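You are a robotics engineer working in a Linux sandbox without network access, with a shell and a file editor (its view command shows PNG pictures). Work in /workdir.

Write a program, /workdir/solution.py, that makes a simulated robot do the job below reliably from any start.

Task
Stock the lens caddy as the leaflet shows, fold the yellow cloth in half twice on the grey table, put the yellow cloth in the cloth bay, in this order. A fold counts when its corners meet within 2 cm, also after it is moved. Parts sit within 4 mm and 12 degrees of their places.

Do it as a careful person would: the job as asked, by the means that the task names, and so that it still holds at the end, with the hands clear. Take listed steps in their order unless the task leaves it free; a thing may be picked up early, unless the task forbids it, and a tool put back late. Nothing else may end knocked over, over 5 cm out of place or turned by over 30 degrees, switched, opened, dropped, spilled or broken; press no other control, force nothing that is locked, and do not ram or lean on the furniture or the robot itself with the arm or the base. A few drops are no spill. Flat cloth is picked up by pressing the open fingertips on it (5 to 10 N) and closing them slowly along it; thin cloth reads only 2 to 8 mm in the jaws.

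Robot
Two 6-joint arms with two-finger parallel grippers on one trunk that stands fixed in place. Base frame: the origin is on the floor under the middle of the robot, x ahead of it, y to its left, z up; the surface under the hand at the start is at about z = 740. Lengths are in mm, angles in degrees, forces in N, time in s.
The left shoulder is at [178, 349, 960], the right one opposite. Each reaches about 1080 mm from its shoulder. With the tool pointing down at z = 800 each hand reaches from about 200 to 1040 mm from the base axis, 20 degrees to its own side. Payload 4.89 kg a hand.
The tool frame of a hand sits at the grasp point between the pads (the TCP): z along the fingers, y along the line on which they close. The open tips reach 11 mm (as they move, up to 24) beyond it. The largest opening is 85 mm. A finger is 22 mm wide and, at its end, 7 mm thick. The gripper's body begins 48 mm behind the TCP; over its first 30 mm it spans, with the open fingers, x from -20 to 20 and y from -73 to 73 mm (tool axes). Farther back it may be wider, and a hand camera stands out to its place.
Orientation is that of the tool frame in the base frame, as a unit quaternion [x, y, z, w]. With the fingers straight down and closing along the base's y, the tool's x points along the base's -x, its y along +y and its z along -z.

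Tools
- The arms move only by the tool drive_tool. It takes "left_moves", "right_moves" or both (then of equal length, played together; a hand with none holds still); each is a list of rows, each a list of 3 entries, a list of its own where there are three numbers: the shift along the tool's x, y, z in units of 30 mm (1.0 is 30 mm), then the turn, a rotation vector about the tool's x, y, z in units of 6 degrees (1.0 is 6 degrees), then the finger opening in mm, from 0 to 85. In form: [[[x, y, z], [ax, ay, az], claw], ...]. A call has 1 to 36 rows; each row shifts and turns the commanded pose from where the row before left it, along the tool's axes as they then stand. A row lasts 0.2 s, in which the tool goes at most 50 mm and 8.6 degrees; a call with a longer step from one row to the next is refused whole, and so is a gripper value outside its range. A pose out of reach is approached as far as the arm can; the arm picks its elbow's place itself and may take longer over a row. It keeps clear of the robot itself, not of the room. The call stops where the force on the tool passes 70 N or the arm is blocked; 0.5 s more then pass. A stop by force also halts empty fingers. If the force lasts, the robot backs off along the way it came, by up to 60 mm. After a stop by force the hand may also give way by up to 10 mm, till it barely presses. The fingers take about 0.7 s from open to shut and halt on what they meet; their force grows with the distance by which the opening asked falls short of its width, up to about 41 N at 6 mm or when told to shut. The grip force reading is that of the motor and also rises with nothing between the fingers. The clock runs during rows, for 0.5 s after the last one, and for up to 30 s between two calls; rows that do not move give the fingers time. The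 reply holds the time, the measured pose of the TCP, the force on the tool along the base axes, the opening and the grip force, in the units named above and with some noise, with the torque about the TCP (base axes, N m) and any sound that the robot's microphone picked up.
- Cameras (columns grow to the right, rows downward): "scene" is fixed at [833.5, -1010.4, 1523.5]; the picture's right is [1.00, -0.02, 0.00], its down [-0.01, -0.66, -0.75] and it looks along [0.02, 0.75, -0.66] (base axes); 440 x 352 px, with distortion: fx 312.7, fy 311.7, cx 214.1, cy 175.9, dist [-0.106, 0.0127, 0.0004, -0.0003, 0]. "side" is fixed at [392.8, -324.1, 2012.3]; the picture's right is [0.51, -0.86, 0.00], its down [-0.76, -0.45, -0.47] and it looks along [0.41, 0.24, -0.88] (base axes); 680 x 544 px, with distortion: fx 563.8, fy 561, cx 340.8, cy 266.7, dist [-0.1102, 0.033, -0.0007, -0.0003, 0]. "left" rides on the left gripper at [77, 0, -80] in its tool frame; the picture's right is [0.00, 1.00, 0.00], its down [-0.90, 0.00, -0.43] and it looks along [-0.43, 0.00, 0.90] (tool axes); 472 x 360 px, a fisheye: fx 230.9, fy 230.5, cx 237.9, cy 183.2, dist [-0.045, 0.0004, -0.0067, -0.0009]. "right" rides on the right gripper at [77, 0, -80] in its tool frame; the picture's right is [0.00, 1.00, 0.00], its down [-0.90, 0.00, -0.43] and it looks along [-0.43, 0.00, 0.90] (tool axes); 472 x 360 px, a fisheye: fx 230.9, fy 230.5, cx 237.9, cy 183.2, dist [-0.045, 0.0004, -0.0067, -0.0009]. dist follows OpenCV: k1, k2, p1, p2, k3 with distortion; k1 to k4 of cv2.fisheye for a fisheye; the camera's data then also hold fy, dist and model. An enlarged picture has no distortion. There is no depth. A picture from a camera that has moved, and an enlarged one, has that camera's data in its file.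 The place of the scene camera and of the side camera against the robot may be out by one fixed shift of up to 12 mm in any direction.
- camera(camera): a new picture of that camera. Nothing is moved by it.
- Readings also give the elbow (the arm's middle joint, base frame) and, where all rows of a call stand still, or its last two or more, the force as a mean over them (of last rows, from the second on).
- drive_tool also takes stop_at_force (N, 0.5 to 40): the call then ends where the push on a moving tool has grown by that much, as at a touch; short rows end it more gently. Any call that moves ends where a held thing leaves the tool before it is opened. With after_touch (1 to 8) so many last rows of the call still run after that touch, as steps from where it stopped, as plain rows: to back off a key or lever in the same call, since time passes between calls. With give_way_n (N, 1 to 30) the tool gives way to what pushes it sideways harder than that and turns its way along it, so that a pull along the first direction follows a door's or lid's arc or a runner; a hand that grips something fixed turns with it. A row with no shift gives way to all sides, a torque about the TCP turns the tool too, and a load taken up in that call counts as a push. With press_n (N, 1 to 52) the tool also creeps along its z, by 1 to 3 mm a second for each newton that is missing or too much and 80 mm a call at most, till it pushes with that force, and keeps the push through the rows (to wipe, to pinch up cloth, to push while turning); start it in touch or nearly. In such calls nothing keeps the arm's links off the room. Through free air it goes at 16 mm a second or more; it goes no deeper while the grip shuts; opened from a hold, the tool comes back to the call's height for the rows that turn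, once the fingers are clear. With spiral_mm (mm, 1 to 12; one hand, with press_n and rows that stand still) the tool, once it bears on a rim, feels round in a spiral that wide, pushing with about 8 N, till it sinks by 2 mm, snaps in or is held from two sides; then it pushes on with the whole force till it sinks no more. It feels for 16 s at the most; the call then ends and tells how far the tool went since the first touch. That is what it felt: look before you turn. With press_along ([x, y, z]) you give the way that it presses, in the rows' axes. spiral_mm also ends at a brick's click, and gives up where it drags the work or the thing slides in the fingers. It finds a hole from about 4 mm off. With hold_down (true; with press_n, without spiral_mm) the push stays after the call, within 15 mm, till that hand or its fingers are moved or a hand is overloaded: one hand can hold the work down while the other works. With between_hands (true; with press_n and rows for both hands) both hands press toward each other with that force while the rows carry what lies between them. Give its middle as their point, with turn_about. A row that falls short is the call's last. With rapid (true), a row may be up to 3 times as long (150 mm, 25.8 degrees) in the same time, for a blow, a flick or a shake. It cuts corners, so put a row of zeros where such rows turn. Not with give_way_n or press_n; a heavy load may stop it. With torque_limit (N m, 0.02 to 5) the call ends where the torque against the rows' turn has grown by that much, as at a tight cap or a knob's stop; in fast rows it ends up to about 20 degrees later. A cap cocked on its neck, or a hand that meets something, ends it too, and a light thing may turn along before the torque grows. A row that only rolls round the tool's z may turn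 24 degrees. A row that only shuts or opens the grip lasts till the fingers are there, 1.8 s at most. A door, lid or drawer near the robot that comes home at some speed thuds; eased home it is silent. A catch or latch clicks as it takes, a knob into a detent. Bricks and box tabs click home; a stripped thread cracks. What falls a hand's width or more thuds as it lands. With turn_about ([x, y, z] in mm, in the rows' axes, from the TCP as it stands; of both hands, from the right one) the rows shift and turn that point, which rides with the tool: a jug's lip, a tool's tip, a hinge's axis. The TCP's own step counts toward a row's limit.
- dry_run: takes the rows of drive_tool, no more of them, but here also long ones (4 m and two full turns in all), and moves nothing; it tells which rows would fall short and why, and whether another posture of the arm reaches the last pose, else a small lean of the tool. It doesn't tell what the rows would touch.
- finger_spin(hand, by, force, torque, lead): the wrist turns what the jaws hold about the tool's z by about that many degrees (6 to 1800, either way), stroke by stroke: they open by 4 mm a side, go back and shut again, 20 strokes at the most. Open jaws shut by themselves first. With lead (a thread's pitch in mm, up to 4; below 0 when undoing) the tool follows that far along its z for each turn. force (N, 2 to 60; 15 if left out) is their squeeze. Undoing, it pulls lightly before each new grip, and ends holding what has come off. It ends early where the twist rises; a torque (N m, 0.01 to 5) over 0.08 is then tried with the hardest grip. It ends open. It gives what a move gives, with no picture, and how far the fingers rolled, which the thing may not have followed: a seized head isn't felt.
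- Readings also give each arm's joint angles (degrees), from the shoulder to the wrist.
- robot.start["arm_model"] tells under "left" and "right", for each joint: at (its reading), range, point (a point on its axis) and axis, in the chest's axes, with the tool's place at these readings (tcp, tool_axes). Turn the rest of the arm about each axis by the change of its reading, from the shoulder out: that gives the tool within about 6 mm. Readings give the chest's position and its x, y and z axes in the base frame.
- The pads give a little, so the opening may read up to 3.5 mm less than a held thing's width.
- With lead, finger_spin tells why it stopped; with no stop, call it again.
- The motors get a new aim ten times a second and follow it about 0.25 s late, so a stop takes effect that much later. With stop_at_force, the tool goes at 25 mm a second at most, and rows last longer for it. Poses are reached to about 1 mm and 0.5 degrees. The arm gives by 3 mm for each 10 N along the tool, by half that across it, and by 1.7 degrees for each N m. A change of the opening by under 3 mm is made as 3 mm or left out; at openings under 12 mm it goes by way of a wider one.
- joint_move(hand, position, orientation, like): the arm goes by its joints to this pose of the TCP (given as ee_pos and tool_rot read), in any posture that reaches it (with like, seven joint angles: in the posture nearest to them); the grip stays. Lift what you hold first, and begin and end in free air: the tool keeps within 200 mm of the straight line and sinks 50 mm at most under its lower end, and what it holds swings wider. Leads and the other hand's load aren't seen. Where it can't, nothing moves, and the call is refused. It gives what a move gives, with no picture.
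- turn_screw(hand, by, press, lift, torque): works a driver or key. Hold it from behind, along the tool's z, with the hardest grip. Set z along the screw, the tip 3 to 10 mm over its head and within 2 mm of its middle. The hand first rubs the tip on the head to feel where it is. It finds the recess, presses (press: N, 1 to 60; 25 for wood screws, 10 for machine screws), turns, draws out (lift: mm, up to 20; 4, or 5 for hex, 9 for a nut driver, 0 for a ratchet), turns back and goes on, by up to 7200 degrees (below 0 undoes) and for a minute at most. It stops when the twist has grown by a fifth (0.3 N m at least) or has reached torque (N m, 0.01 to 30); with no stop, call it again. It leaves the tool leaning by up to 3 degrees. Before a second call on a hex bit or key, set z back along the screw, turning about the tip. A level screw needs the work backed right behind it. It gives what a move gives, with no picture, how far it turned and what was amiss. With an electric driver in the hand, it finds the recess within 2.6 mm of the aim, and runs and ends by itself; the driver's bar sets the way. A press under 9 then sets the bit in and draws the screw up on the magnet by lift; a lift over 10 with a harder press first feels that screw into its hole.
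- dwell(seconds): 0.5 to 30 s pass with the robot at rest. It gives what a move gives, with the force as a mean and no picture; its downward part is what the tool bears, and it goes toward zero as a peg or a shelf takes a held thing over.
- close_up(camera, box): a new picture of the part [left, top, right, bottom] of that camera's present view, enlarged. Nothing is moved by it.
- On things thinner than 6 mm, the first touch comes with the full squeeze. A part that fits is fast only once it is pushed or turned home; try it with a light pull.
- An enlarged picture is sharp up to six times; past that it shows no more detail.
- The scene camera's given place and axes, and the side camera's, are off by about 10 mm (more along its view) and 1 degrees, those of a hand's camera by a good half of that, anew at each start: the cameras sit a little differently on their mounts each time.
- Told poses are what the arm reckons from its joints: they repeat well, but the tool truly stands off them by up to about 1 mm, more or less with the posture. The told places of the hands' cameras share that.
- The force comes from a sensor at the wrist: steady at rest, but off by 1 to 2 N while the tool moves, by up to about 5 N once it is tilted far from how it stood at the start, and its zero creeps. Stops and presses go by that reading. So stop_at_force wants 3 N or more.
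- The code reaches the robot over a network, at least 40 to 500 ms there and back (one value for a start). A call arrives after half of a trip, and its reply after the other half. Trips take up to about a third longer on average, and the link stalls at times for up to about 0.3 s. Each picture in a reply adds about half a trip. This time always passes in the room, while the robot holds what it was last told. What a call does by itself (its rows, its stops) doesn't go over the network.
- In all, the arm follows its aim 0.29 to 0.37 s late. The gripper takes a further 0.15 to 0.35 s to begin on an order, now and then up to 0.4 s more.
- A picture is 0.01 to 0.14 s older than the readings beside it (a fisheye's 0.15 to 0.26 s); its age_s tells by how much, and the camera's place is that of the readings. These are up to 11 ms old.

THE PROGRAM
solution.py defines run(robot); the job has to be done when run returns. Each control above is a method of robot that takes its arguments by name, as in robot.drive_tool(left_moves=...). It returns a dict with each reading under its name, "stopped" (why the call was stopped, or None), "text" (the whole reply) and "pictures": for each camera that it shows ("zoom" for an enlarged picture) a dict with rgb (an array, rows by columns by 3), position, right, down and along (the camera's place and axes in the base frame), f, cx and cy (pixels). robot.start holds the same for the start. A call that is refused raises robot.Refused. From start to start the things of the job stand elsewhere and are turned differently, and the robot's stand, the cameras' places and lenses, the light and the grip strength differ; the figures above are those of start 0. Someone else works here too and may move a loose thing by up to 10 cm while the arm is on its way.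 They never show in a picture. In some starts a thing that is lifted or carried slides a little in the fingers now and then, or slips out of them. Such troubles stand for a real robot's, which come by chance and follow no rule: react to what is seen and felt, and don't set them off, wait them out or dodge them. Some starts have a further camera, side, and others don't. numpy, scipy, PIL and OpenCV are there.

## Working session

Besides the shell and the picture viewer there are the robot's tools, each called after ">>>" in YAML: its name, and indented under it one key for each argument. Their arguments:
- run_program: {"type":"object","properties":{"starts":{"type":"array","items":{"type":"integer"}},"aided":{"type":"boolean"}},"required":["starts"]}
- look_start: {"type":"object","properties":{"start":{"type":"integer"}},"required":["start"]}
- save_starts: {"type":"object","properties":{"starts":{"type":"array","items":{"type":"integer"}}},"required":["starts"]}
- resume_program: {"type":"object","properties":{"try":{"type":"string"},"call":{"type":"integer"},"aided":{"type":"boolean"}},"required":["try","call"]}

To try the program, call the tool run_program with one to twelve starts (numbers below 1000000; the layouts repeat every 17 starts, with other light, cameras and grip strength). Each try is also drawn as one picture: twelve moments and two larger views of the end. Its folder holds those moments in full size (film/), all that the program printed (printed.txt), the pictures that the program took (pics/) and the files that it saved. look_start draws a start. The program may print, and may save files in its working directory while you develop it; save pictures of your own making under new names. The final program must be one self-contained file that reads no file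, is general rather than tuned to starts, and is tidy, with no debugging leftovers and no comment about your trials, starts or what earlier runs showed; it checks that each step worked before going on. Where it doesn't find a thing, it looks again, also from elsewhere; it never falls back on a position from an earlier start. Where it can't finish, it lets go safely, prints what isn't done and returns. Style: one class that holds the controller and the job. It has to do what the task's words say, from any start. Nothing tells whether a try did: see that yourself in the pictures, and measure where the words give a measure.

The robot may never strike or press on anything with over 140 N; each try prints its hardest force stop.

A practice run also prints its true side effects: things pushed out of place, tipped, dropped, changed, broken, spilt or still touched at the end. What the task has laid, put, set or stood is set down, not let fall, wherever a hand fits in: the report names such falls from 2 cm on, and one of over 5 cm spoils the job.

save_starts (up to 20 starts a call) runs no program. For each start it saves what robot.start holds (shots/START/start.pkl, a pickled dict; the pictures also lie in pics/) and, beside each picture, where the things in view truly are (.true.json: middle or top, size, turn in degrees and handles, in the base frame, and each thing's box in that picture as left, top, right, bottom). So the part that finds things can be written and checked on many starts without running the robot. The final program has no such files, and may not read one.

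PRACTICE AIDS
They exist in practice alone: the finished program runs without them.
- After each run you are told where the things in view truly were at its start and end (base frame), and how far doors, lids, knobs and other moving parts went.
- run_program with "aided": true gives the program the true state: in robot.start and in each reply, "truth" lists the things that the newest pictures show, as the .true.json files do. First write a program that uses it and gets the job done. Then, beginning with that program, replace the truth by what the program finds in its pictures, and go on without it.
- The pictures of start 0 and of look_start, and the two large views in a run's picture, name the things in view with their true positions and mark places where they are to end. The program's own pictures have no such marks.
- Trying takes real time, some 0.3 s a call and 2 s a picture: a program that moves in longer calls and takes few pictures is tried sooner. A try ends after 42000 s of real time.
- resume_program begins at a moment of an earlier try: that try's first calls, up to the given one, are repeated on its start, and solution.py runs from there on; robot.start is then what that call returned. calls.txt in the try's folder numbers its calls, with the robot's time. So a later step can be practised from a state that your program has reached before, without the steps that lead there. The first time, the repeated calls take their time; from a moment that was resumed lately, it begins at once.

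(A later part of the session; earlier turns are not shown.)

```bash
cd /workdir && cat src/60_cloth_see.py src/65_cloth_hands.py
```

```text
    # ---------------------------------------------------------- seeing the cloth

    def spot_cloth(self, pictures):
        """Points all over the cloth, roughly; none if the pictures don't show it."""
        grid = self.plane(self.table[0], self.table[1], 8.0, TABLE_Z + 20)
        yellow = self.share(pictures, [self.coloured(picture, "yellow") for picture in pictures], grid)[0]
        return grid[ndimage.binary_opening(yellow > 0.5, iterations=2)]

    def cloth_mask(self, picture, pixels, least):
        """Which of a grid of pixels show the largest yellow patch; None if it has fewer than so many."""
        yellow = self.sample(self.coloured(picture, "yellow"), pixels) > 0.5
        patches = ndimage.label(ndimage.binary_opening(ndimage.binary_closing(yellow, iterations=2)))[0]
        sizes = np.bincount(patches.ravel(), minlength=2)[1:]
        if sizes.max() < least:
            return None
        mask = ndimage.binary_fill_holes(patches == 1 + sizes.argmax())
        tone = self.sample(picture["tone"], pixels)
        tint = 1 - tone[..., 2] / np.maximum(tone[..., 0], 0.05)
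        mask = (ndimage.binary_erosion(mask, iterations=3)
                | ndimage.binary_dilation(mask, iterations=2) & (tint > 0.62 * np.median(tint[mask])))
        return ndimage.gaussian_filter(mask.astype(float), 1.0) > 0.5

    def trace(self, picture, low, high):
        """The cloth as a picture shows it from above, mapped at 1 mm to the pixel between two places; or None.

        depth is the distance from its outline, positive inside, and rough how much it is creased.
        """
        grid = self.plane(low, high, 1.0, self.ground((low + high) / 2) + 2)
        pixels = self.project(picture, grid)
        tone = self.sample(picture["tone"], pixels)
        mask = self.cloth_mask(picture, pixels, 0.07 * CLOTH ** 2)
        if mask is None:
            return None
        outline = max(cv2.findContours(mask.astype(np.uint8), cv2.RETR_EXTERNAL, cv2.CHAIN_APPROX_NONE)[0], key=len)
        outline = ndimage.gaussian_filter1d(outline[:, 0, ::-1].astype(float), 1.5, axis=0, mode="wrap")
        run = np.cumsum(np.linalg.norm(outline - np.roll(outline, 1, 0), axis=1))
        outline = np.stack([np.interp(np.arange(0, run[-1], 1.0), run, axis, period=run[-1]) for axis in outline.T], -1)
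        depth = ndimage.distance_transform_edt(mask) - ndimage.distance_transform_edt(~mask)
        shade = np.log(tone[..., :2].mean(-1) + 0.05)
        rough = ndimage.gaussian_gradient_magnitude(shade, 2.0) * (depth > 5)
        shown = ndimage.binary_erosion(self.sample(picture["open"], pixels) > 0.99)
        return dict(grid=grid, origin=grid[0, 0, :2], depth=depth, rough=rough, outline=outline + grid[0, 0, :2],
                    middle=grid[mask].mean(0), area=mask.sum() / CLOTH ** 2, whole=shown[depth > -4].all())

    def relief(self, pictures, grid):
        """How high the cloth stands over a grid: the level at which its weave matches in pictures taken side by side."""
        levels = np.arange(-7.5, 50, 1.5)
        layers = [np.dstack([np.log(picture["rgb"][..., :2].mean(-1) + 8), picture["open"] * self.coloured(picture, "yellow")])
                  for picture in pictures]
        costs = []
        for level in levels:
            weaves, missed = [], 0.0
            for picture, layer in zip(pictures, layers):
                shade, yellow = cv2.split(self.sample(layer, self.project(picture, grid + level * UP)))
                weave = ndimage.gaussian_filter(shade, 1.0) - ndimage.gaussian_filter(shade, (1.0, 3.5))
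                weaves.append(weave / np.sqrt(cv2.GaussianBlur(weave ** 2, (0, 0), 3.0) + 1e-6))
                missed += (1 - yellow) / len(pictures)
            costs.append(cv2.GaussianBlur(np.var(weaves, 0) + 0.6 * missed, (0, 0), 4.0))
        best = np.clip(np.argmin(costs, 0), 1, len(levels) - 2)
        below, at, above = np.take_along_axis(np.array(costs), np.array([best - 1, best, best + 1]), 0)
        height = levels[best] + 1.5 * np.clip((below - above) / np.maximum(2 * (below + above - 2 * at), 1e-6), -1, 1)
        glare = self.sample(pictures[0]["rgb"][..., 0], self.project(pictures[0], grid)) > 250
        return np.where((at < 0.62 * np.median(costs, 0)) & (ndimage.uniform_filter(1.0 * glare, 15) < 0.4), height, 0.0)

    def mapped(self, cloth, key, points):
        """The values of one of the cloth's maps at these points."""
        return self.sample(cloth[key], (np.asarray(points)[..., :2] - cloth["origin"])[..., ::-1], -300.0)

    def bends(self, cloth, arm):
        """The angle at each point of the outline between the points that far along it on both sides."""
        outline = cloth["outline"]
        ahead, behind = (self.unit(np.roll(outline, shift, 0) - outline) for shift in (-arm, arm))
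        angles = np.degrees(np.arccos(np.clip(np.sum(ahead * behind, -1), -1, 1)))
        return np.where(self.mapped(cloth, "depth", outline + 11 * self.unit(ahead + behind)) > 0, angles, 180)

    def vertices(self, cloth):
        """The outline's corners, each with its place, its angle and the ends of its two straight sides.

        clean tells how flat and square it is, and trust how likely it is a corner of the cloth itself:
        those are sharp, where a fold is round, and often have a whole side of the cloth beside them.
        """
        outline, angles = cloth["outline"], self.bends(cloth, 22)
        tips = np.clip(ndimage.minimum_filter1d(self.bends(cloth, 6), 17, mode="wrap"), 100, 150)
        found = []
        for index in np.flatnonzero((angles == ndimage.minimum_filter1d(angles, 41, mode="wrap")) & (angles < 145)):
            place, ways, ends = outline[index], [], []
            for way in (1, -1):
                side = np.roll(outline, -index, 0)[::way][4:int(1.1 * CLOTH)]
                ways.append(self.unit(side[30:50].mean(0) - side[:12].mean(0)))
                lengths = [length for length in range(10, len(side), 3)
                           if self.bow(side[:length]) < 2.5 + 0.035 * length]
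                ends.append(side[max(lengths, default=10)])
            angle = np.degrees(np.arccos(ways[0] @ ways[1]))
            patch = self.plane((6, 6), (56, 56), 2.0, 0)[..., :2].reshape(-1, 2)
            rough = np.percentile(self.mapped(cloth, "rough", place + patch[patch.sum(1) < 70] @ ways), 95)
            runs = np.linalg.norm(ends - place, axis=1)
            clean = np.exp(-((angle - 90) / 24) ** 2 - (rough / 0.022) ** 2) * min(1.0, runs.min() / 60)
            whole = np.exp(-((runs - 0.97 * CLOTH) / 20) ** 2).max()
            odds = np.exp((116 - tips[index]) / 10 + 1.7 * whole + 1.9 * clean + 0.09 * max(0, 75 - angle))
            found.append(dict(place=place, angle=angle, ends=ends, clean=clean, trust=odds / (1 + odds)))
        return found

    def bow(self, line):
        """How far a line of points strays from the chord between its ends."""
        along = self.unit(line[-1] - line[0])
        return np.abs((line - line[0]) @ [-along[1], along[0]]).max()

    def see_cloth(self, near):
        """Looks down on the cloth near a place till it is wholly in view; returns its map, or None."""
        hands = HANDS if self.ground(near) > TABLE_Z else HANDS[::-1]
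        for hand, distance in ((hands[0], 370), (hands[0], 370), (hands[0], 450), (hands[1], 450)):
            middle = np.r_[near[:2], self.ground(near) + 2]
            poses = [self.viewpoint(hand, middle + [0, aside, 0], distance, 0) for aside in (0, 60, -60)]
            if any(pose is None for pose in poses):
                continue
            self.park(OTHER[hand])
            self.opening[hand] = 85.0
            if self.travel(hand, poses[0], rest=2):
                continue
            cloth = self.trace(self.look(hand), middle - 280, middle + 280)
            if cloth is not None and cloth["whole"]:
                low, high = cloth["outline"].min(0) - 20, cloth["outline"].max(0) + 20
                bounds = np.c_[cloth["outline"], np.full(len(cloth["outline"]), middle[2])][::10, None] + 25 * AROUND
                pictures = [self.look(hand, bounds)]
                for pose in poses[1:]:
                    self.go(hand, pose, rest=3)
                    pictures.append(self.look(hand, bounds))
                cloth = self.trace(pictures[0], low, high)
                self.keep("cloth", dict(p=pictures, t=self.truth("yellow cloth"), low=low, high=high))
            if cloth is not None and cloth["whole"]:
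                return dict(cloth, height=self.relief(pictures, cloth["grid"]))
            near = near if cloth is None else cloth["middle"]
        return None

    def leeway(self, points):
        """How far these points lie inside the free part of the table."""
        return self.sample(self.free, (points[..., :2] - self.table[0] + 200)[..., ::-1] / 4, -200.0)

    def find_cloth(self, near):
        """The cloth's map, from near a place or else from wherever on the table it lies."""
        for hand in (*HANDS[::-1], None):
            cloth = None if near is None else self.see_cloth(near)
            if cloth is not None:
                self.cl("STATE")
                return cloth
            points = self.spot_cloth(self.overview(hand)) if hand else []
            near = np.median(points, 0) if len(points) else None
        raise self.Unfinished("the cloth was not found")

    def map_room(self):
        """Maps the free part of the table and fills what stands on it with balls."""
        grid = self.plane(self.table[0] - 200, self.table[1] + 200, 4.0, TABLE_Z)
        local = self.caddy[1].inv().apply(grid.reshape(-1, 3) - self.caddy[0]).reshape(grid.shape)
        outside = (np.abs(local[..., :2]) - CADDY_HALF).max(-1)
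        free = ((grid[..., :2] > self.table[0]) & (grid[..., :2] < self.table[1])).all(-1) & (outside > 0)
        walls = (np.abs(outside + 2) < 2) | (outside < 0) & (np.abs(local[..., 1] - BAY_MIDDLE[1] + BAY_HALF[1] + 2) < 2)
        balls = [np.insert(grid[walls][::3] + (CADDY_TOP - 5) * UP, 3, 5.0, axis=1)]
        for name, (foot, rotation) in self.parts.items():
            radius = PARTS[name]["hole"][2]
            axis = np.linspace(radius, self.height(name) - radius / 2, 5)[:, None] * rotation.apply(UP)
            balls.append(np.insert(foot + axis, 3, radius + 2, axis=1))
            free &= np.linalg.norm(grid[..., :2] - foot[:2], axis=-1) > radius + 10
        if self.leaflet is not None:
            behind, aside, _ = np.moveaxis(grid - self.leaflet, -1, 0)
            free &= (behind < -8) | (behind > EASEL_DEPTH) | (np.abs(aside) > EASEL_HALF + 8)
            board = [self.leaflet + [6, y, 4] + share * EASEL_TOP for share in np.linspace(0, 1, 13)
                     for y in np.linspace(8 - EASEL_HALF, EASEL_HALF - 8, 15)]
            balls.append(np.insert(board, 3, 22.0, axis=1))
        self.free = 4 * (ndimage.distance_transform_edt(free) - ndimage.distance_transform_edt(~free))
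        self.clutter = np.vstack(balls)

    # -------------------------------------------------------- handling the cloth

    def pinch_options(self, place, yaw, opening, cost=0.0):
        """Costs and poses at which the open fingertips stand on both sides of a place, at any pitch."""
        options, place = [], np.r_[place[:2], self.ground(place)]
        for pitch in range(-40, 41, 8):
            pose = np.array([0, 0, 0, yaw, pitch, 0], float)
            touch = [np.clip(pitch / 2, -7, 7), 0, self.tip_length(opening) + 1.5]
            pose[:3] = place - self.attitude(pose).apply(touch)
            options.append((cost + abs(pitch) / 6 + pitch ** 2 / 150, pose))
        return options

    def ridge_options(self, hand, place, inward, opening):
        """Pinches that raise a ridge along a way into the cloth, with the camera outside it if that can be."""
        yaws = self.wrap(self.heading(inward) + np.array([0, 180]), self.bearing(hand, place))
        return [option for yaw, cost in zip(yaws, (0, 12)) for option in self.pinch_options(place, yaw, opening, cost)]

    def corner_options(self, hand, cloth, place, inward):
        """Pinches, at every yaw, as near to a place on the outline as can be; best with their ridge along a way inward.

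        Both fingertips have to stand on the cloth unless it is bunched up between them.
        """
        spots = self.plane(place - 70, place + 70, 2.0, 0).reshape(-1, 3)
        spots = spots[(self.mapped(cloth, "depth", spots) > 7) & (spots[:, 0] > self.table[0][0] + 22)]
        bunched = self.mapped(cloth, "height", spots) > 9
        costs = np.linalg.norm(spots[:, :2] - place, axis=1) / 2
        costs += 0.7 * np.maximum(0, 14 - self.mapped(cloth, "depth", spots))
        costs += sum(25 * (np.linalg.norm(spots[:, :2] - miss[:2], axis=1) < 26) for miss in self.missed)
        low = self.clutter[self.clutter[:, 2] < TABLE_Z + CADDY_TOP]
        costs += 3 * np.maximum(0, 36 - np.linalg.norm(spots[:, None, :2] - low[:, :2], axis=-1).min(1))
        options = []
        for askew in range(-180, 180, 15) if len(spots) else ():
            yaw = self.wrap(self.heading(inward) + askew, self.bearing(hand, place))
            pads = self.turn(yaw).apply([[0, PINCH / 2 + 3, 0], [0, -PINCH / 2 - 3, 0]])
            short = np.maximum(0, 7 - self.mapped(cloth, "depth", spots[:, None] + pads).min(1))
            total = costs + np.where(short < 3.5, 0.7 * short, np.where(bunched, 6.0, 100.0))
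            cost = total.min() + 9 * np.sin(np.radians(askew)) ** 2 + abs(askew) / 30 + 4 * (askew != 0)
            options += self.pinch_options(spots[total.argmin()], yaw, PINCH, cost) if total.min() < 100 else []
        return options

    def unshifted(self, hand, cloth):
        """Whether a hand's camera shows the cloth where it was mapped."""
        picture = self.look(hand)
        grid = self.plane(self.tips(hand) - 90, self.tips(hand) + 90, 3.0, TABLE_Z + 3)
        yellow, shown = self.share([picture], [self.coloured(picture, "yellow")], grid)
        depth = self.mapped(cloth, "depth", grid)
        blur = np.percentile(cloth["height"][cloth["depth"] > 5], 95)
        inside, outside = (shown > 0) & (depth > 8 + blur / 2), (shown > 0) & (depth < -12 - 1.5 * blur)
        wrong = np.sum(inside & (yellow < 0.5)) + np.sum(outside & (yellow > 0.5))
        self.note("unshifted", hand, wrong, inside.sum(), picture=picture if wrong > 20 else None)
        return wrong < 40 + 0.12 * inside.sum()

    def outside(self, hand, pose, middle, rise):
        """The pose raised, and drawn away from the middle between the hands as far as there is room."""
        away = np.r_[(pose[:2] - middle[:2]) / max(50.0, np.linalg.norm(pose[:2] - middle[:2])), 0, 0, 0, 0]
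        options = [(-by, self.raised(pose, rise) + by * away) for by in (40, 20)]
        return next(self.allowed(hand, options, (0,)), (0, self.raised(pose, rise)))[1]

    def pinch(self, cloth, poses, heading, opening, anchor=None):
        """Pinches the cloth up with one hand or both, to draw it off along a heading; tells whether they hold it.

        While the jaws shut, the fingertips on the side of the anchor, a place, stand still.
        """
        across = self.turn(heading).apply([0, 1, 0])
        middle = np.mean([pose[:3] for pose in poses.values()], 0)
        self.opening.update({hand: opening for hand in poses})
        if not (self.assemble({hand: self.outside(hand, pose, middle, HOVER) for hand, pose in poses.items()})
                and not self.move({hand: [self.raised(pose, 45)] for hand, pose in poses.items()}, step=25.0, rest=2)
                and all(self.unshifted(hand, cloth) for hand in poses)):
            return False
        self.move({hand: [self.raised(pose, 20)] for hand, pose in poses.items()}, step=15.0)
        self.move({hand: [self.raised(pose, 2)] for hand, pose in poses.items()}, step=5.0, stop_at_force=5)
        self.facing = heading
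        for hand, pose in poses.items():
            inward = 0 * UP if anchor is None else self.unit(np.r_[anchor[:2] - self.tips(hand)[:2], 0])
            self.pinched[hand] = dict(side=np.sign((pose[:3] - middle) @ across), twist=pose[3] - heading, pitch=pose[4],
                                      slide=self.turn(-pose[3]).apply(inward) * [0, 1, 0])
        self.gather(np.r_[opening, opening, np.arange(opening - 5, 0, -5), 0, 0, 0], 7)
        self.note("pinched", *[x for hand in poses for x in (hand, self.pose(hand), self.pose(hand)[:3] - poses[hand][:3], self.width(hand))])
        self.move({hand: [self.raised(self.pose(hand), 15)] for hand in poses}, step=8.0)
        self.missed += [pose[:3] for hand, pose in poses.items() if not self.grips(hand)]
        return self.holds_cloth()

    def gather(self, openings, press):
        """Takes the jaws through these openings with their tips pressed on the cloth, each hand along its slide."""
        rows = {}
        for hand, grip in self.pinched.items():
            pose = self.pose(hand)
            way = self.attitude(pose).inv().apply(self.turn(pose[3]).apply(grip["slide"]))
            changes = np.diff(openings, prepend=self.opening[hand])
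            rows[hand] = [[(-way * change / 60).tolist(), [0, 0, 0], float(opening)]
                          for opening, change in zip(openings, changes)]
            self.opening[hand] = float(openings[-1])
        self.drive(rows, press_n=press)

    def grips(self, hand):
        return self.width(hand) > 0.6

    def holds_cloth(self):
        return all(self.grips(hand) for hand in self.pinched or self.clamped)

    def hold(self):
        """The middle between the pinching fingertips, and their span."""
        tips = np.array([self.tips(hand) for hand in self.pinched])
        return tips.mean(0), np.linalg.norm(tips[0] - tips[-1])

    def stance(self, middle, heading, span, grips=None):
        """The cost and the poses, leaning as little as they may, of holding the cloth in this way."""
        options = {}
        for hand, grip in (grips or self.pinched).items():
            place = middle + self.turn(heading).apply([0, grip["side"] * span / 2, 0])
            wanted = heading + grip["twist"]
            yaw = np.clip(wanted, *(self.bearing(hand, place) + np.array([-145, 145])))
            sideways = 1.5 if place[2] > TABLE_Z + 35 else 6.0
            options[hand] = [(np.hypot(pitch - grip["pitch"], sideways * roll) / 3 + abs(wanted - yaw),
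                              self.tips_at(place, yaw, pitch, roll)) for pitch, roll in LEANS if sideways * abs(roll) < 150]
        return self.easiest(options)

    def bring(self, *stations, **options):
        """Carries the pinched cloth through stations of middle, heading and span; tells whether it got there."""
        middle, span = self.hold()
        last, ways = np.r_[middle, self.facing, span], []
        for station in (np.r_[station] for station in stations):
            count = 1 + int(max(abs(station[3] - last[3]) / 25, np.linalg.norm(station[:3] - last[:3]) / 170))
            ways += [self.stance(at[:3], *at[3:])[1] for at in np.linspace(last, station, count + 1)[1:]]
            last = station
        if None in ways:
            self.note("NO STANCE", stations)
            return False
        stopped = self.move({hand: [way[hand] for way in ways] for hand in self.pinched}, **options)
        self.facing = last[3] + np.mean([self.pose(hand)[3] - ways[-1][hand][3] for hand in self.pinched]) * bool(stopped)
        return not stopped and self.holds_cloth()

    def stretch(self, most):
        """Draws the hands apart till the cloth between them is taut, and eases off a little."""
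        middle, span = self.hold()
        poses = self.stance(middle, self.facing, most)[1]
        if poses is not None:
            self.move({hand: [pose] for hand, pose in poses.items()}, step=2.5, stop_at_force=3.5)
        middle, span = self.hold()
        self.note("stretched", span, self.now["left_force"], self.now["right_force"], self.width("left"), self.width("right"))
        return self.holds_cloth() and self.bring((middle, self.facing, span - 8), step=10.0, rest=2)

    def plan_lay(self, footprint, path, ends, headings, aim):
        """The stations along which the hanging cloth is laid on a free part of the table, or None.

        The footprint and the path, as steps ahead and up, are given from where the hands' middle
        ends, with x along their heading. It ends at one of the ends, best with the cloth near the aim;
        headings rates each heading.
        """
        plans, span = [], self.hold()[1]
        for heading, awkward in headings.items():
            turn = self.turn(heading)
            room = self.leeway(ends[:, None] + turn.apply(footprint)).min(1)
            reach = np.linalg.norm(ends + turn.apply(footprint.mean(0)) - aim, axis=1)
            costs = 2 * np.maximum(0, 25 - room) + reach / 10 + awkward
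            plans += [(costs[index], ends[index], heading) for index in np.argsort(costs)[:1 + 10 // len(headings)]]
        best = np.inf, None
        for cost, end, heading in sorted(plans, key=lambda plan: plan[0])[:10]:
            way = self.turn(heading).apply([1, 0, 0])
            stations = [(end + ahead * way + up * UP, heading, span) for ahead, up in path]
            if cost < best[0]:
                cost += sum(self.stance(*station)[0] for station in (*stations[:2], stations[-1])) / 3
                best = min(best, (cost, stations), key=lambda plan: plan[0])
        self.note("lay plan", best[0], best[1] and best[1][-1])
        return best[1]

    def lay(self, depth, half_width, awkward):
        """Lays the cloth, which hangs this deep, out by drawing it along the table; tells whether that went as planned."""
        footprint = self.footprint((25, half_width), (-235, max(half_width, 85)), (-depth - DRAG, 20))
        path = [(-depth - DRAG, depth + 15), (-DRAG - 20, 35), (0, LOW)]
        ends = self.plane(self.table[0], self.table[1], 12.0, TABLE_Z).reshape(-1, 3)
        headings = {heading: awkward(heading) for heading in self.wrap(np.arange(0, 360, 15), self.facing)}
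        stations = self.plan_lay(footprint, path, ends, headings, WORKPLACE)
        return (stations is not None and self.bring(stations[0], step=30.0, rest=6)
                and self.bring(*stations[1:], step=22.0, rest=2))

    def lay_over_edge(self, length, half_width, aim):
        """Lets the cloth hang down before the table and draws it in over the edge, which opens its hems.

        Tells whether that went as planned.
        """
        reach = length + 25
        footprint = self.footprint((20, half_width), (-length, half_width))
        path = [(-reach - 70, length + 40), (-reach - 55, 40), (-reach, 26), (-45, 22), (0, LOW)]
        ends = self.plane(self.table[0] + [reach, 0], [self.table[0][0] + reach + 1, self.table[1][1]], 20.0, TABLE_Z)[0]
        stations = self.plan_lay(footprint, path, ends, {self.wrap(0.0, self.facing): 0}, aim)
        return (stations is not None and self.bring(stations[0], step=30.0, rest=3)
                and self.bring(*stations[1:], step=22.0, rest=2))

    def unpinch(self, smooth):
        """Sets the pinched cloth down, lowering it first if it still hangs, and lifts the hands off it.

        To smooth it, the fingertips press on it while they part, and come off it gently, as it is stretched then.
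        Returns the place near which it lies.
        """
        (middle, span), hands = self.hold(), list(self.pinched)
        if middle[2] > self.ground(middle) + 30:
            places = self.plane(self.table[0], self.table[1], 20.0, TABLE_Z).reshape(-1, 3)
            place = places[np.argmax(np.minimum(self.leeway(places), 150) - np.linalg.norm(places - WORKPLACE, axis=1) / 5)]
            self.note("LOWERING", middle, place)
            self.bring((np.r_[place[:2], max(middle[2], TRAVEL_Z)], self.facing, span), step=25.0)
            self.bring((place + 18 * UP, self.facing, span), step=25.0)
        middle = self.hold()[0]
        if smooth:
            self.move({hand: [self.raised(self.pose(hand), self.ground(middle) + 4 - self.tips(hand)[2])] for hand in hands},
                      step=5.0, stop_at_force=4)
            self.cl("touch")
            self.gather(np.r_[0, 0, 0, np.linspace(12, PINCH + 15, 9), PINCH + 15, PINCH + 15], 6)
            self.move({hand: [self.raised(self.pose(hand), 4)] for hand in hands}, step=0.6)
        else:
            self.jaws({hand: 30.0 for hand in hands}, 5)
        self.cl("opened")
        self.pinched = {}
        self.move({hand: [self.raised(self.pose(hand), 40)] for hand in hands}, step=10.0)
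        self.move({hand: [self.outside(hand, self.pose(hand), middle, HOVER - 40)] for hand in hands}, step=25.0)
        return middle
```

```bash
cd /workdir && cat src/70_spread.py src/72_edge.py
```

```text
    # ------------------------------------------------------- spreading the cloth

    @staticmethod
    def footprint(*corners):
        """Points all over a shape that is symmetric about the x axis, from the corners of one half."""
        return np.array([[x, share * y, 0] for first, second in zip(corners, corners[1:])
                         for x, y in np.linspace(first, second, 6) for share in np.linspace(-1, 1, 7)])

    def corner_holds(self, cloth, pairs):
        """Places by which the crumpled cloth could be taken up, one each or else two, and how much they promise."""
        corners = self.vertices(cloth)
        for corner in corners:
            corner["used"] = any(np.linalg.norm(place[:2] - corner["place"]) < 60 for place in self.released)
        holds = [(0.12 + 0.3 * corner["trust"] - abs(corner["angle"] - 70) / 600 - 0.3 * corner["used"], [corner["place"]])
                 for corner in corners]
        ends = [(corner, dict(place=end, trust=0.0, clean=0.0, used=False)) for corner in corners for end in corner["ends"]]
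        for one, other in [*combinations(corners, 2), *ends] if pairs else ():
            span = np.linalg.norm(one["place"] - other["place"])
            straight = np.abs(self.mapped(cloth, "depth", np.linspace(one["place"], other["place"], 20))).max() < 16
            value = 0.2 * (one["trust"] + other["trust"]) + 0.15 * (one["clean"] + other["clean"])
            value += 0.25 * min(1.0, span / (CLOTH - 15)) - 0.6 * (one["used"] and other["used"])
            if span < 1.14 * CLOTH:
                value += 0.3 * one["trust"] * other["trust"] + 0.12 * straight
            if span > 135:
                holds.append((value, [one["place"], other["place"]]))
        self.note("corners", *[(c["place"].astype(int).tolist(), int(c["angle"]), round(float(c["clean"]), 1), round(float(c["trust"]), 1), self.dev_trust(c)) for c in corners])
        return holds

    def edge_holds(self, cloth):
        """The sides of a roughly square cloth as holds. The near one can't be drawn in over the table's edge."""
        return [(2 - 0.15 * min(3.0, self.flaw(cloth, side)) - 0.9 * (rank == 0), list(side))
                for rank, side in enumerate(self.sides(cloth))]

    def plan_hold(self, cloth, places):
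        """The cost of pinching these places, the poses, and the heading behind which the cloth trails."""
        middle = np.mean(places, 0)
        way = self.unit(middle - cloth["middle"][:2] + [12, 0])
        if len(places) == 1:
            choices = [{"right": places[0]}, {"left": places[0]}]
        else:
            line = self.unit(places[0] - places[1])
            way = way - (way @ line) * line
            choices = [dict(zip(HANDS, order)) for order in (places, places[::-1])
                       if (order[0] - order[1]) @ [0, 1] > -0.3 * np.linalg.norm(order[0] - order[1])]
        plans = []
        for choice in choices:
            options = {hand: self.corner_options(hand, cloth, place, self.dev_splay * self.unit(middle - place) - way)
                       for hand, place in choice.items()}
            cost, poses = self.easiest(options, (0, HOVER), ARM_GAP + PINCH / 2)
            if len(choice) > 1:
                cost += abs(self.wrap(self.heading(choice["left"] - choice["right"]) - 100)) / 4
                cost += 40 * (self.wrap(self.heading(choice["left"] - choice["right"]) - self.heading(way)) < 0)
            plans.append((cost + 30 * ("right" not in choice), poses, self.heading(way)))
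        return min(plans, key=lambda plan: plan[0])

    def off_line(self, heading, wanted):
        """How far the line from the right hand to the left would be from a wanted one, at this heading."""
        return abs(heading + self.wrap(90 * self.pinched["left"]["side"] + self.facing, 90) - self.facing - wanted)

    def lay_spread(self):
        """Lays the cloth that hangs between both hands, over the table's edge if they face that way."""
        span = self.hold()[1]
        if self.pinched["left"]["side"] > 0:
            return self.lay_over_edge(np.interp(span, [200, 280], [235, 200]), span / 2 + 35, WORKPLACE)
        return self.lay(CLOTH, span / 2 + 25, lambda heading: self.off_line(heading, 90) / 1.5)

    def shake_out(self, cloth):
        """Takes the cloth up by its best corners and lays it out anew; returns the place near which it then lies."""
        # Small, and no larger than before two hands last laid it: it is doubled up and has to hang from one corner.
        doubled = cloth["area"] < min(0.45, self.last_area + 0.04) or self.folds == 2
        holds = self.corner_holds(cloth, not doubled) + (self.edge_holds(cloth) if cloth["area"] > 0.75 else [])
        holds = [(value + self.chance.normal(0, 0.04), places) for value, places in holds]
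        self.folds = self.misfolds = 0
        best, poses = -np.inf, None
        for value, places in sorted(holds, key=lambda hold: -hold[0]):
            if value > best + 0.02:
                cost, *plan = self.plan_hold(cloth, places)
                self.note("hold", value, cost, *[place.round() for place in places])
                if value - cost / 400 > best:
                    best, (poses, heading), anchor = value - cost / 400, plan, np.mean(places, 0)
        if poses is None:
            raise self.Unfinished("the cloth lies out of reach")
        laid = False
        if self.pinch(cloth, poses, heading, PINCH, anchor if len(poses) > 1 else None):
            middle, span = self.hold()
            self.cl("taken")
            over = np.r_[(middle[:2] + cloth["middle"][:2]) / 2, TABLE_Z + 1.2 * CLOTH]
            if len(poses) == 1:
                laid = (self.bring((over, heading, 0), step=30.0)
                        and self.lay(1.3 * CLOTH, 20, lambda heading: abs(self.wrap(heading + 90)) / 3))
            else:
                square = min(heading + np.arange(-180, 181, 5), key=lambda heading: self.off_line(heading, 90))
                laid = (self.bring((over - 100 * UP, heading, span), (over, square, span), step=30.0, rest=3)
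                        and self.stretch(1.36 * CLOTH) and self.dev_hang()
                        and self.lay_spread())
        if not self.pinched:
            return cloth["middle"]
        self.note("laid", laid, *[self.width(hand) for hand in self.pinched])
        if laid:
            self.released, self.missed = [self.tips(hand) for hand in self.pinched], []
            self.last_area = cloth["area"] if len(poses) > 1 else 0.0
        return self.unpinch(True) - self.turn(self.facing).apply([120 * laid, 0, 0])

    def rectangle(self, cloth):
        """The middle and the half sides, as vectors, of the least rectangle round the cloth; the short side first."""
        corners = cv2.boxPoints(cv2.minAreaRect(cloth["outline"].astype(np.float32))).astype(float)
        return corners.mean(0), *sorted([(corners[1] - corners[0]) / 2, (corners[2] - corners[1]) / 2], key=np.linalg.norm)

    def sides(self, cloth):
        """The sides between the cloth's four outermost points, the nearest first; each has its left end first."""
        _, short, long = (self.unit(way) for way in self.rectangle(cloth))
        reach = cloth["outline"] @ np.array([short - long, short + long, long - short, -long - short]).T
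        corners = np.array([cloth["outline"][far > far.max() - 1.5].mean(0) for far in reach.T])
        sides = [side[np.argsort(-side[:, 1])] for side in np.stack([corners, np.roll(corners, 1, 0)], 1)]
        return sorted(sides, key=lambda side: side[:, 0].mean())

    def inward(self, cloth, side):
        """The way that leads from a side straight into the cloth."""
        way = self.unit(side[0] - side[1])[::-1] * [1, -1]
        return way * np.sign(way @ (cloth["middle"][:2] - side[0]))

    @staticmethod
    def bluntness(points, corner, ways):
        """By how many mm the points near a corner fall short of the square one that they span along two outward ways."""
        reach = points[np.linalg.norm(points - corner, axis=1) < 45] @ np.transpose(ways)
        return reach.max(0).sum() - reach.sum(1).max()

    def flaw(self, cloth, side):
        """How unlike a flat edge of the cloth, with both corners out, a side is. Up to 1 it will do."""
        line, inward = np.linspace(*side, 41), self.inward(cloth, side)
        band = line[3:-3, None] + np.arange(7, 25, 2)[:, None] * inward
        raised = self.mapped(cloth, "height", band) - np.percentile(cloth["height"][cloth["depth"] > 10], 20)
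        blunt = max(self.bluntness(cloth["outline"], corner, [-inward, self.unit(corner - line[20])]) for corner in side)
        flaws = (abs(np.linalg.norm(side[0] - side[1]) - 0.985 * CLOTH) / 11, blunt / 14, np.percentile(raised, 80) / 5.5,
                 np.abs(self.mapped(cloth, "depth", line)).max() / 14, np.percentile(self.mapped(cloth, "rough", band), 95) / 0.025)
        self.dev_side(side, flaws)
        return max(flaws)

    # ---------------------------------------- taking the cloth at the table's edge

    def find_edge(self):
        """Measures where exactly the table's front edge runs."""
        points = np.linspace(-220, 220, 80)[:, None] * AROUND[1]
        outline = points, np.tile(AROUND[1], (len(points), 1)), {}
        shifts = np.arange(-16.0, 17.0)[:, None] * AROUND[0]
        self.park("left")
        self.opening["right"] = 85.0
        for lane in (-150, -300, 0):
            place = np.array([self.table[0][0], lane, TABLE_Z])
            pose = self.viewpoint("right", place + [90, 0, 0], 280, 0)
            if pose is not None and not self.travel("right", pose, rest=3):
                picture = self.look("right")
                scores = self.sweep(picture, lambda *_: outline, (place, Rotation.identity()), shifts, 1.0)
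                body = place + shifts[scores.argmax()], Rotation.identity()
                body, quality = self.align(picture, lambda *_: outline, body, [2, 0, 0, 0, 0, 0])
                self.note("edge", body[0], self.table[0], quality, scores.max(), picture=picture, shape=lambda *_: outline, body=body)
                if quality > 0.5:
                    self.table[0][0] = body[0][0]
                    return
        raise self.Unfinished("the table's edge was not made out")

    def slide(self, cloth, place, along, moves):
        """Presses one hand's open fingertips on the cloth, on both sides of a place, and slides it.

        moves are the places to which that one goes, each with the angle by which the cloth has then been turned.
        Tells whether the hand got there.
        """
        plans = []
        for hand, twist in product(HANDS, (90, -90)):
            yaw = self.wrap(self.heading(along) + twist, self.bearing(hand, place))
            for options in zip(*(self.pinch_options(to, yaw + angle, STRADDLE) for to, angle in [(place, 0), *moves])):
                cost = options[0][0] + 3 * (hand == "left") + abs(yaw + moves[-1][1] / 2 - self.bearing(hand, place)) / 60
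                plans.append((cost, hand, [pose for _, pose in options]))
        for cost, hand, way in sorted(plans, key=lambda plan: plan[0]):
            if all(any(self.allowed(hand, [(cost, pose)], (0, HOVER))) for pose in self.passed(way)):
                break
        else:
            return False
        self.note("slide", hand, cost, *way)
        self.opening[hand] = STRADDLE
        if (not self.assemble({hand: self.raised(way[0], HOVER)})
                or self.go(hand, self.raised(way[0], 45), step=25.0, rest=2) or not self.unshifted(hand, cloth)):
            return False
        self.go(hand, self.raised(way[0], 20), step=15.0)
        self.go(hand, self.raised(way[0], 2), step=5.0, stop_at_force=3)
        self.drive({hand: self.still(hand, 4)}, press_n=9)
        self.cl("pressed")
        sunk = self.pose(hand)[2] - way[0][2]
        stopped = self.go(hand, *(self.raised(pose, sunk) for pose in way[1:]), step=8.0, rest=2, press_n=9)
        self.cl("slid")
        self.note("slid", self.pose(hand) - way[-1], self.now[hand + "_force"])
        self.go(hand, self.raised(self.pose(hand), 8), step=2.5)
        self.go(hand, self.raised(self.pose(hand), HOVER), step=25.0)
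        return not stopped

    def offer(self, cloth, corners):
        """Slides the cloth till a side stands out over the table's edge, where the hands can best take it.

        Returns the place near which it then lies.
        """
        middle, place = corners.mean(0), cloth["middle"]
        lanes = {lane: self.plan_fold(lane, CLOTH / (1 + self.folds))[0] for lane in range(-300, 41, 20)} if self.folds < 2 else {middle[1]: 0}
        angle = -self.heading(self.inward(cloth, corners))
        self.open_heading += angle
        outline = np.c_[cloth["outline"][::12] - place[:2], np.zeros(len(cloth["outline"][::12]))]
        turned = self.turn(angle).apply(outline)
        back = self.turn(angle).apply(np.r_[place[:2] - middle, 0])
        ends = {lane: np.array([self.table[0][0] - TAB, lane, TABLE_Z]) + back for lane in lanes}
        end = min(ends, key=lambda lane: lanes[lane] + abs(ends[lane][1] - place[1]) / 12
                  + 2 * max(0, 20 - self.leeway(np.maximum(ends[lane] + turned, self.table[0][0] * AROUND[0] + [40, -9999, 0])).min()))
        moves = [(ends[end], angle)]
        if abs(angle) > 15:
            swept = np.vstack([self.turn(part).apply(outline) for part in np.linspace(0, angle, 8)])
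            spots = self.plane(self.table[0], self.table[1], 10.0, TABLE_Z).reshape(-1, 3)
            costs = (np.linalg.norm(spots - place, axis=1) + np.linalg.norm(spots - ends[end], axis=1)) / 12
            spots, costs = spots[costs < costs.min() + 40], costs[costs < costs.min() + 40]
            spot = spots[np.argmin(costs + 2 * np.maximum(0, 8 - self.leeway(spots[:, None] + swept).min(1)))]
            moves = [(spot, 0), (spot, angle), *moves]
        _, short, long = self.rectangle(cloth)
        along = long if np.linalg.norm(long) > 1.4 * np.linalg.norm(short) else corners[0] - corners[1]
        return ends[end] if self.slide(cloth, place, along, moves) else place

    def face_pose(self, hand, flat, place, heading=0.0, swing=0.0, tilt=0.0, opening=0.0):
        """The pose that has the lower fingertip at a place.

        flat is the tool's rotation as it clamps a cloth that lies straight ahead. From there it is tilted
        about the line on which it closes, swung further over, and turned to a heading.
        """
        across = flat.inv().apply(AROUND[1])
        tip = np.array([0, -np.sign(flat.apply(AROUND[1])[0]) * opening / 2, self.tip_length(opening)])
        tip += 11 * abs(across[2]) * self.unit(UP - across[2] * across)
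        rotation = Rotation.from_euler("ZY", [heading, -swing], degrees=True) * flat * Rotation.from_euler("y", tilt, degrees=True)
        return self.pose_of(hand, place - rotation.apply(tip), rotation)

    def clamp_options(self, hand, y, sides):
        """Costs and poses at which a hand clamps the cloth at the table's edge, with its camera on one of these sides."""
        options, place = [], np.array([self.table[0][0] - 3, y, TABLE_Z + 10])
        for side, lean, tilt in product(sides, (42, 38, 34), range(-30, 31, 10)):
            flat = Rotation.from_euler("YX", [-lean, tilt], degrees=True) * self.attitude([0, 0, 0, -90 * side, 0, 0])
            if self.fits(hand, self.face_pose(hand, flat, place - [35, 0, 45], opening=85.0)):
                options.append(((42 - lean) ** 2 / 4 + abs(tilt) / 3 + tilt ** 2 / 100, self.face_pose(hand, flat, place)))
        return options

    def face_stance(self, flats, middle, heading, swing, span, give=24):
        """The cost and the poses of holding the clamped cloth in this way; the hands may give by some degrees."""
        options = {}
        for hand, flat in flats.items():
            place = middle + self.turn(heading).apply([0, SIDE[hand] * span / 2, 0])
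            options[hand] = [(abs(more) / 3 + abs(tilt), self.face_pose(hand, flat, place, heading, swing + more, tilt))
                             for more, tilt in product(range(-give, give + 1, 6), repeat=2)]
        return self.easiest(options)

    def carry(self, *stations, **options):
        """Takes the clamped cloth through stations of middle, heading and swing; tells whether it got there."""
        ways, span = [], self.station[5]
        for station in (np.r_[(*station, span)] for station in stations):
            count = 1 + int(max(abs(station[3] - self.station[3]) / 25, np.linalg.norm(station[:3] - self.station[:3]) / 170))
            ways += [self.face_stance(self.clamped, at[:3], *at[3:])[1] for at in np.linspace(self.station, station, count + 1)[1:]]
            self.station = station
        if None in ways:
            self.note("NO FACE STANCE", stations)
            return False
        return not self.move({hand: [way[hand] for way in ways] for hand in self.clamped}, **options) and self.holds_cloth()

    def stations(self, way, origin, heading=0.0):
        """The stations of a way that is given as steps ahead and up, and swings, from a place and along a heading."""
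        return [(origin + self.turn(heading).apply([ahead, 0, up]), heading, swing) for ahead, up, swing in way]

    def work_jaws(self, openings):
        """Takes the clamping jaws through these openings while their lower fingertips stay at their places."""
        rows = {}
        for hand, flat in self.clamped.items():
            lower = -np.sign(flat.apply(AROUND[1])[0])
            tips = np.array([[0, lower * opening / 2, self.tip_length(opening)] for opening in [self.opening[hand], *openings]])
            rows[hand] = [[(-step / 30).tolist(), [0, 0, 0], float(opening)] for step, opening in zip(np.diff(tips, axis=0), openings)]
            self.opening[hand] = float(openings[-1])
        self.drive(rows)

    def clamp(self, cloth, flats, lanes):
        """Shuts the jaws across the cloth where it stands out over the table's edge, each hand at its y.

        The lower finger comes up from below. Tells whether they hold it.
        """
        def at(ahead, up):
            return {hand: self.face_pose(hand, flat, np.array([self.table[0][0] + ahead, lanes[hand], TABLE_Z + up]), opening=85.0)
                    for hand, flat in flats.items()}

        def way(*steps):
            return {hand: [at(*step)[hand] for step in steps] for hand in flats}

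        level = 3.0 + 2 * self.folds
        self.opening.update({hand: 85.0 for hand in flats})
        if (not self.assemble(at(-35, 70)) or self.move(way((-35, 10)), step=25.0, rest=2)
                or not all(self.unshifted(hand, cloth) for hand in flats)):
            return False
        if (self.move(way((-35, -UNDER), (-12, -UNDER)), step=12.0) or self.move(way((-3, -UNDER)), step=4.0, rest=1, stop_at_force=6)
                or self.dev_peek("under") or self.move(way((-3, level)), step=5.0, rest=1, stop_at_force=6)):
            self.move(way((-35, -UNDER), (-35, 70)), step=15.0)
            return False
        self.dev_peek("risen")
        self.clamped = flats
        self.station = np.r_[self.table[0][0] - 3, np.mean(list(lanes.values())), TABLE_Z + level, 0, 0, np.ptp(list(lanes.values()))]
        self.work_jaws(np.r_[np.arange(77, 20, -8), 15, 9, np.zeros(7)])
        self.dev_peek("shut")
        self.note("clamped", self.folds, *[x for hand in flats for x in (hand, self.width(hand), self.now[hand + "_grip_force"], self.now[hand + "_force"])])
        if not self.holds_cloth():
            self.unclamp(32)
        return bool(self.clamped)

    def unclamp(self, back):
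        """Opens the clamping jaws and draws the lower fingers from under the cloth, this far back and then up."""
        self.work_jaws([0, 8, 14, 20, 20, 20])
        self.dev_peek("opened")
        hands, self.clamped = list(self.clamped), {}
        way = self.turn(self.station[3]).apply([-back, 0, 0])
        self.move({hand: [self.pose(hand) + np.r_[way + (36 - back) * UP, 0, 0, 0]] for hand in hands}, step=4.0)
        self.dev_peek("drawn")
        self.move({hand: [self.raised(self.pose(hand), HOVER)] for hand in hands}, step=20.0)
```

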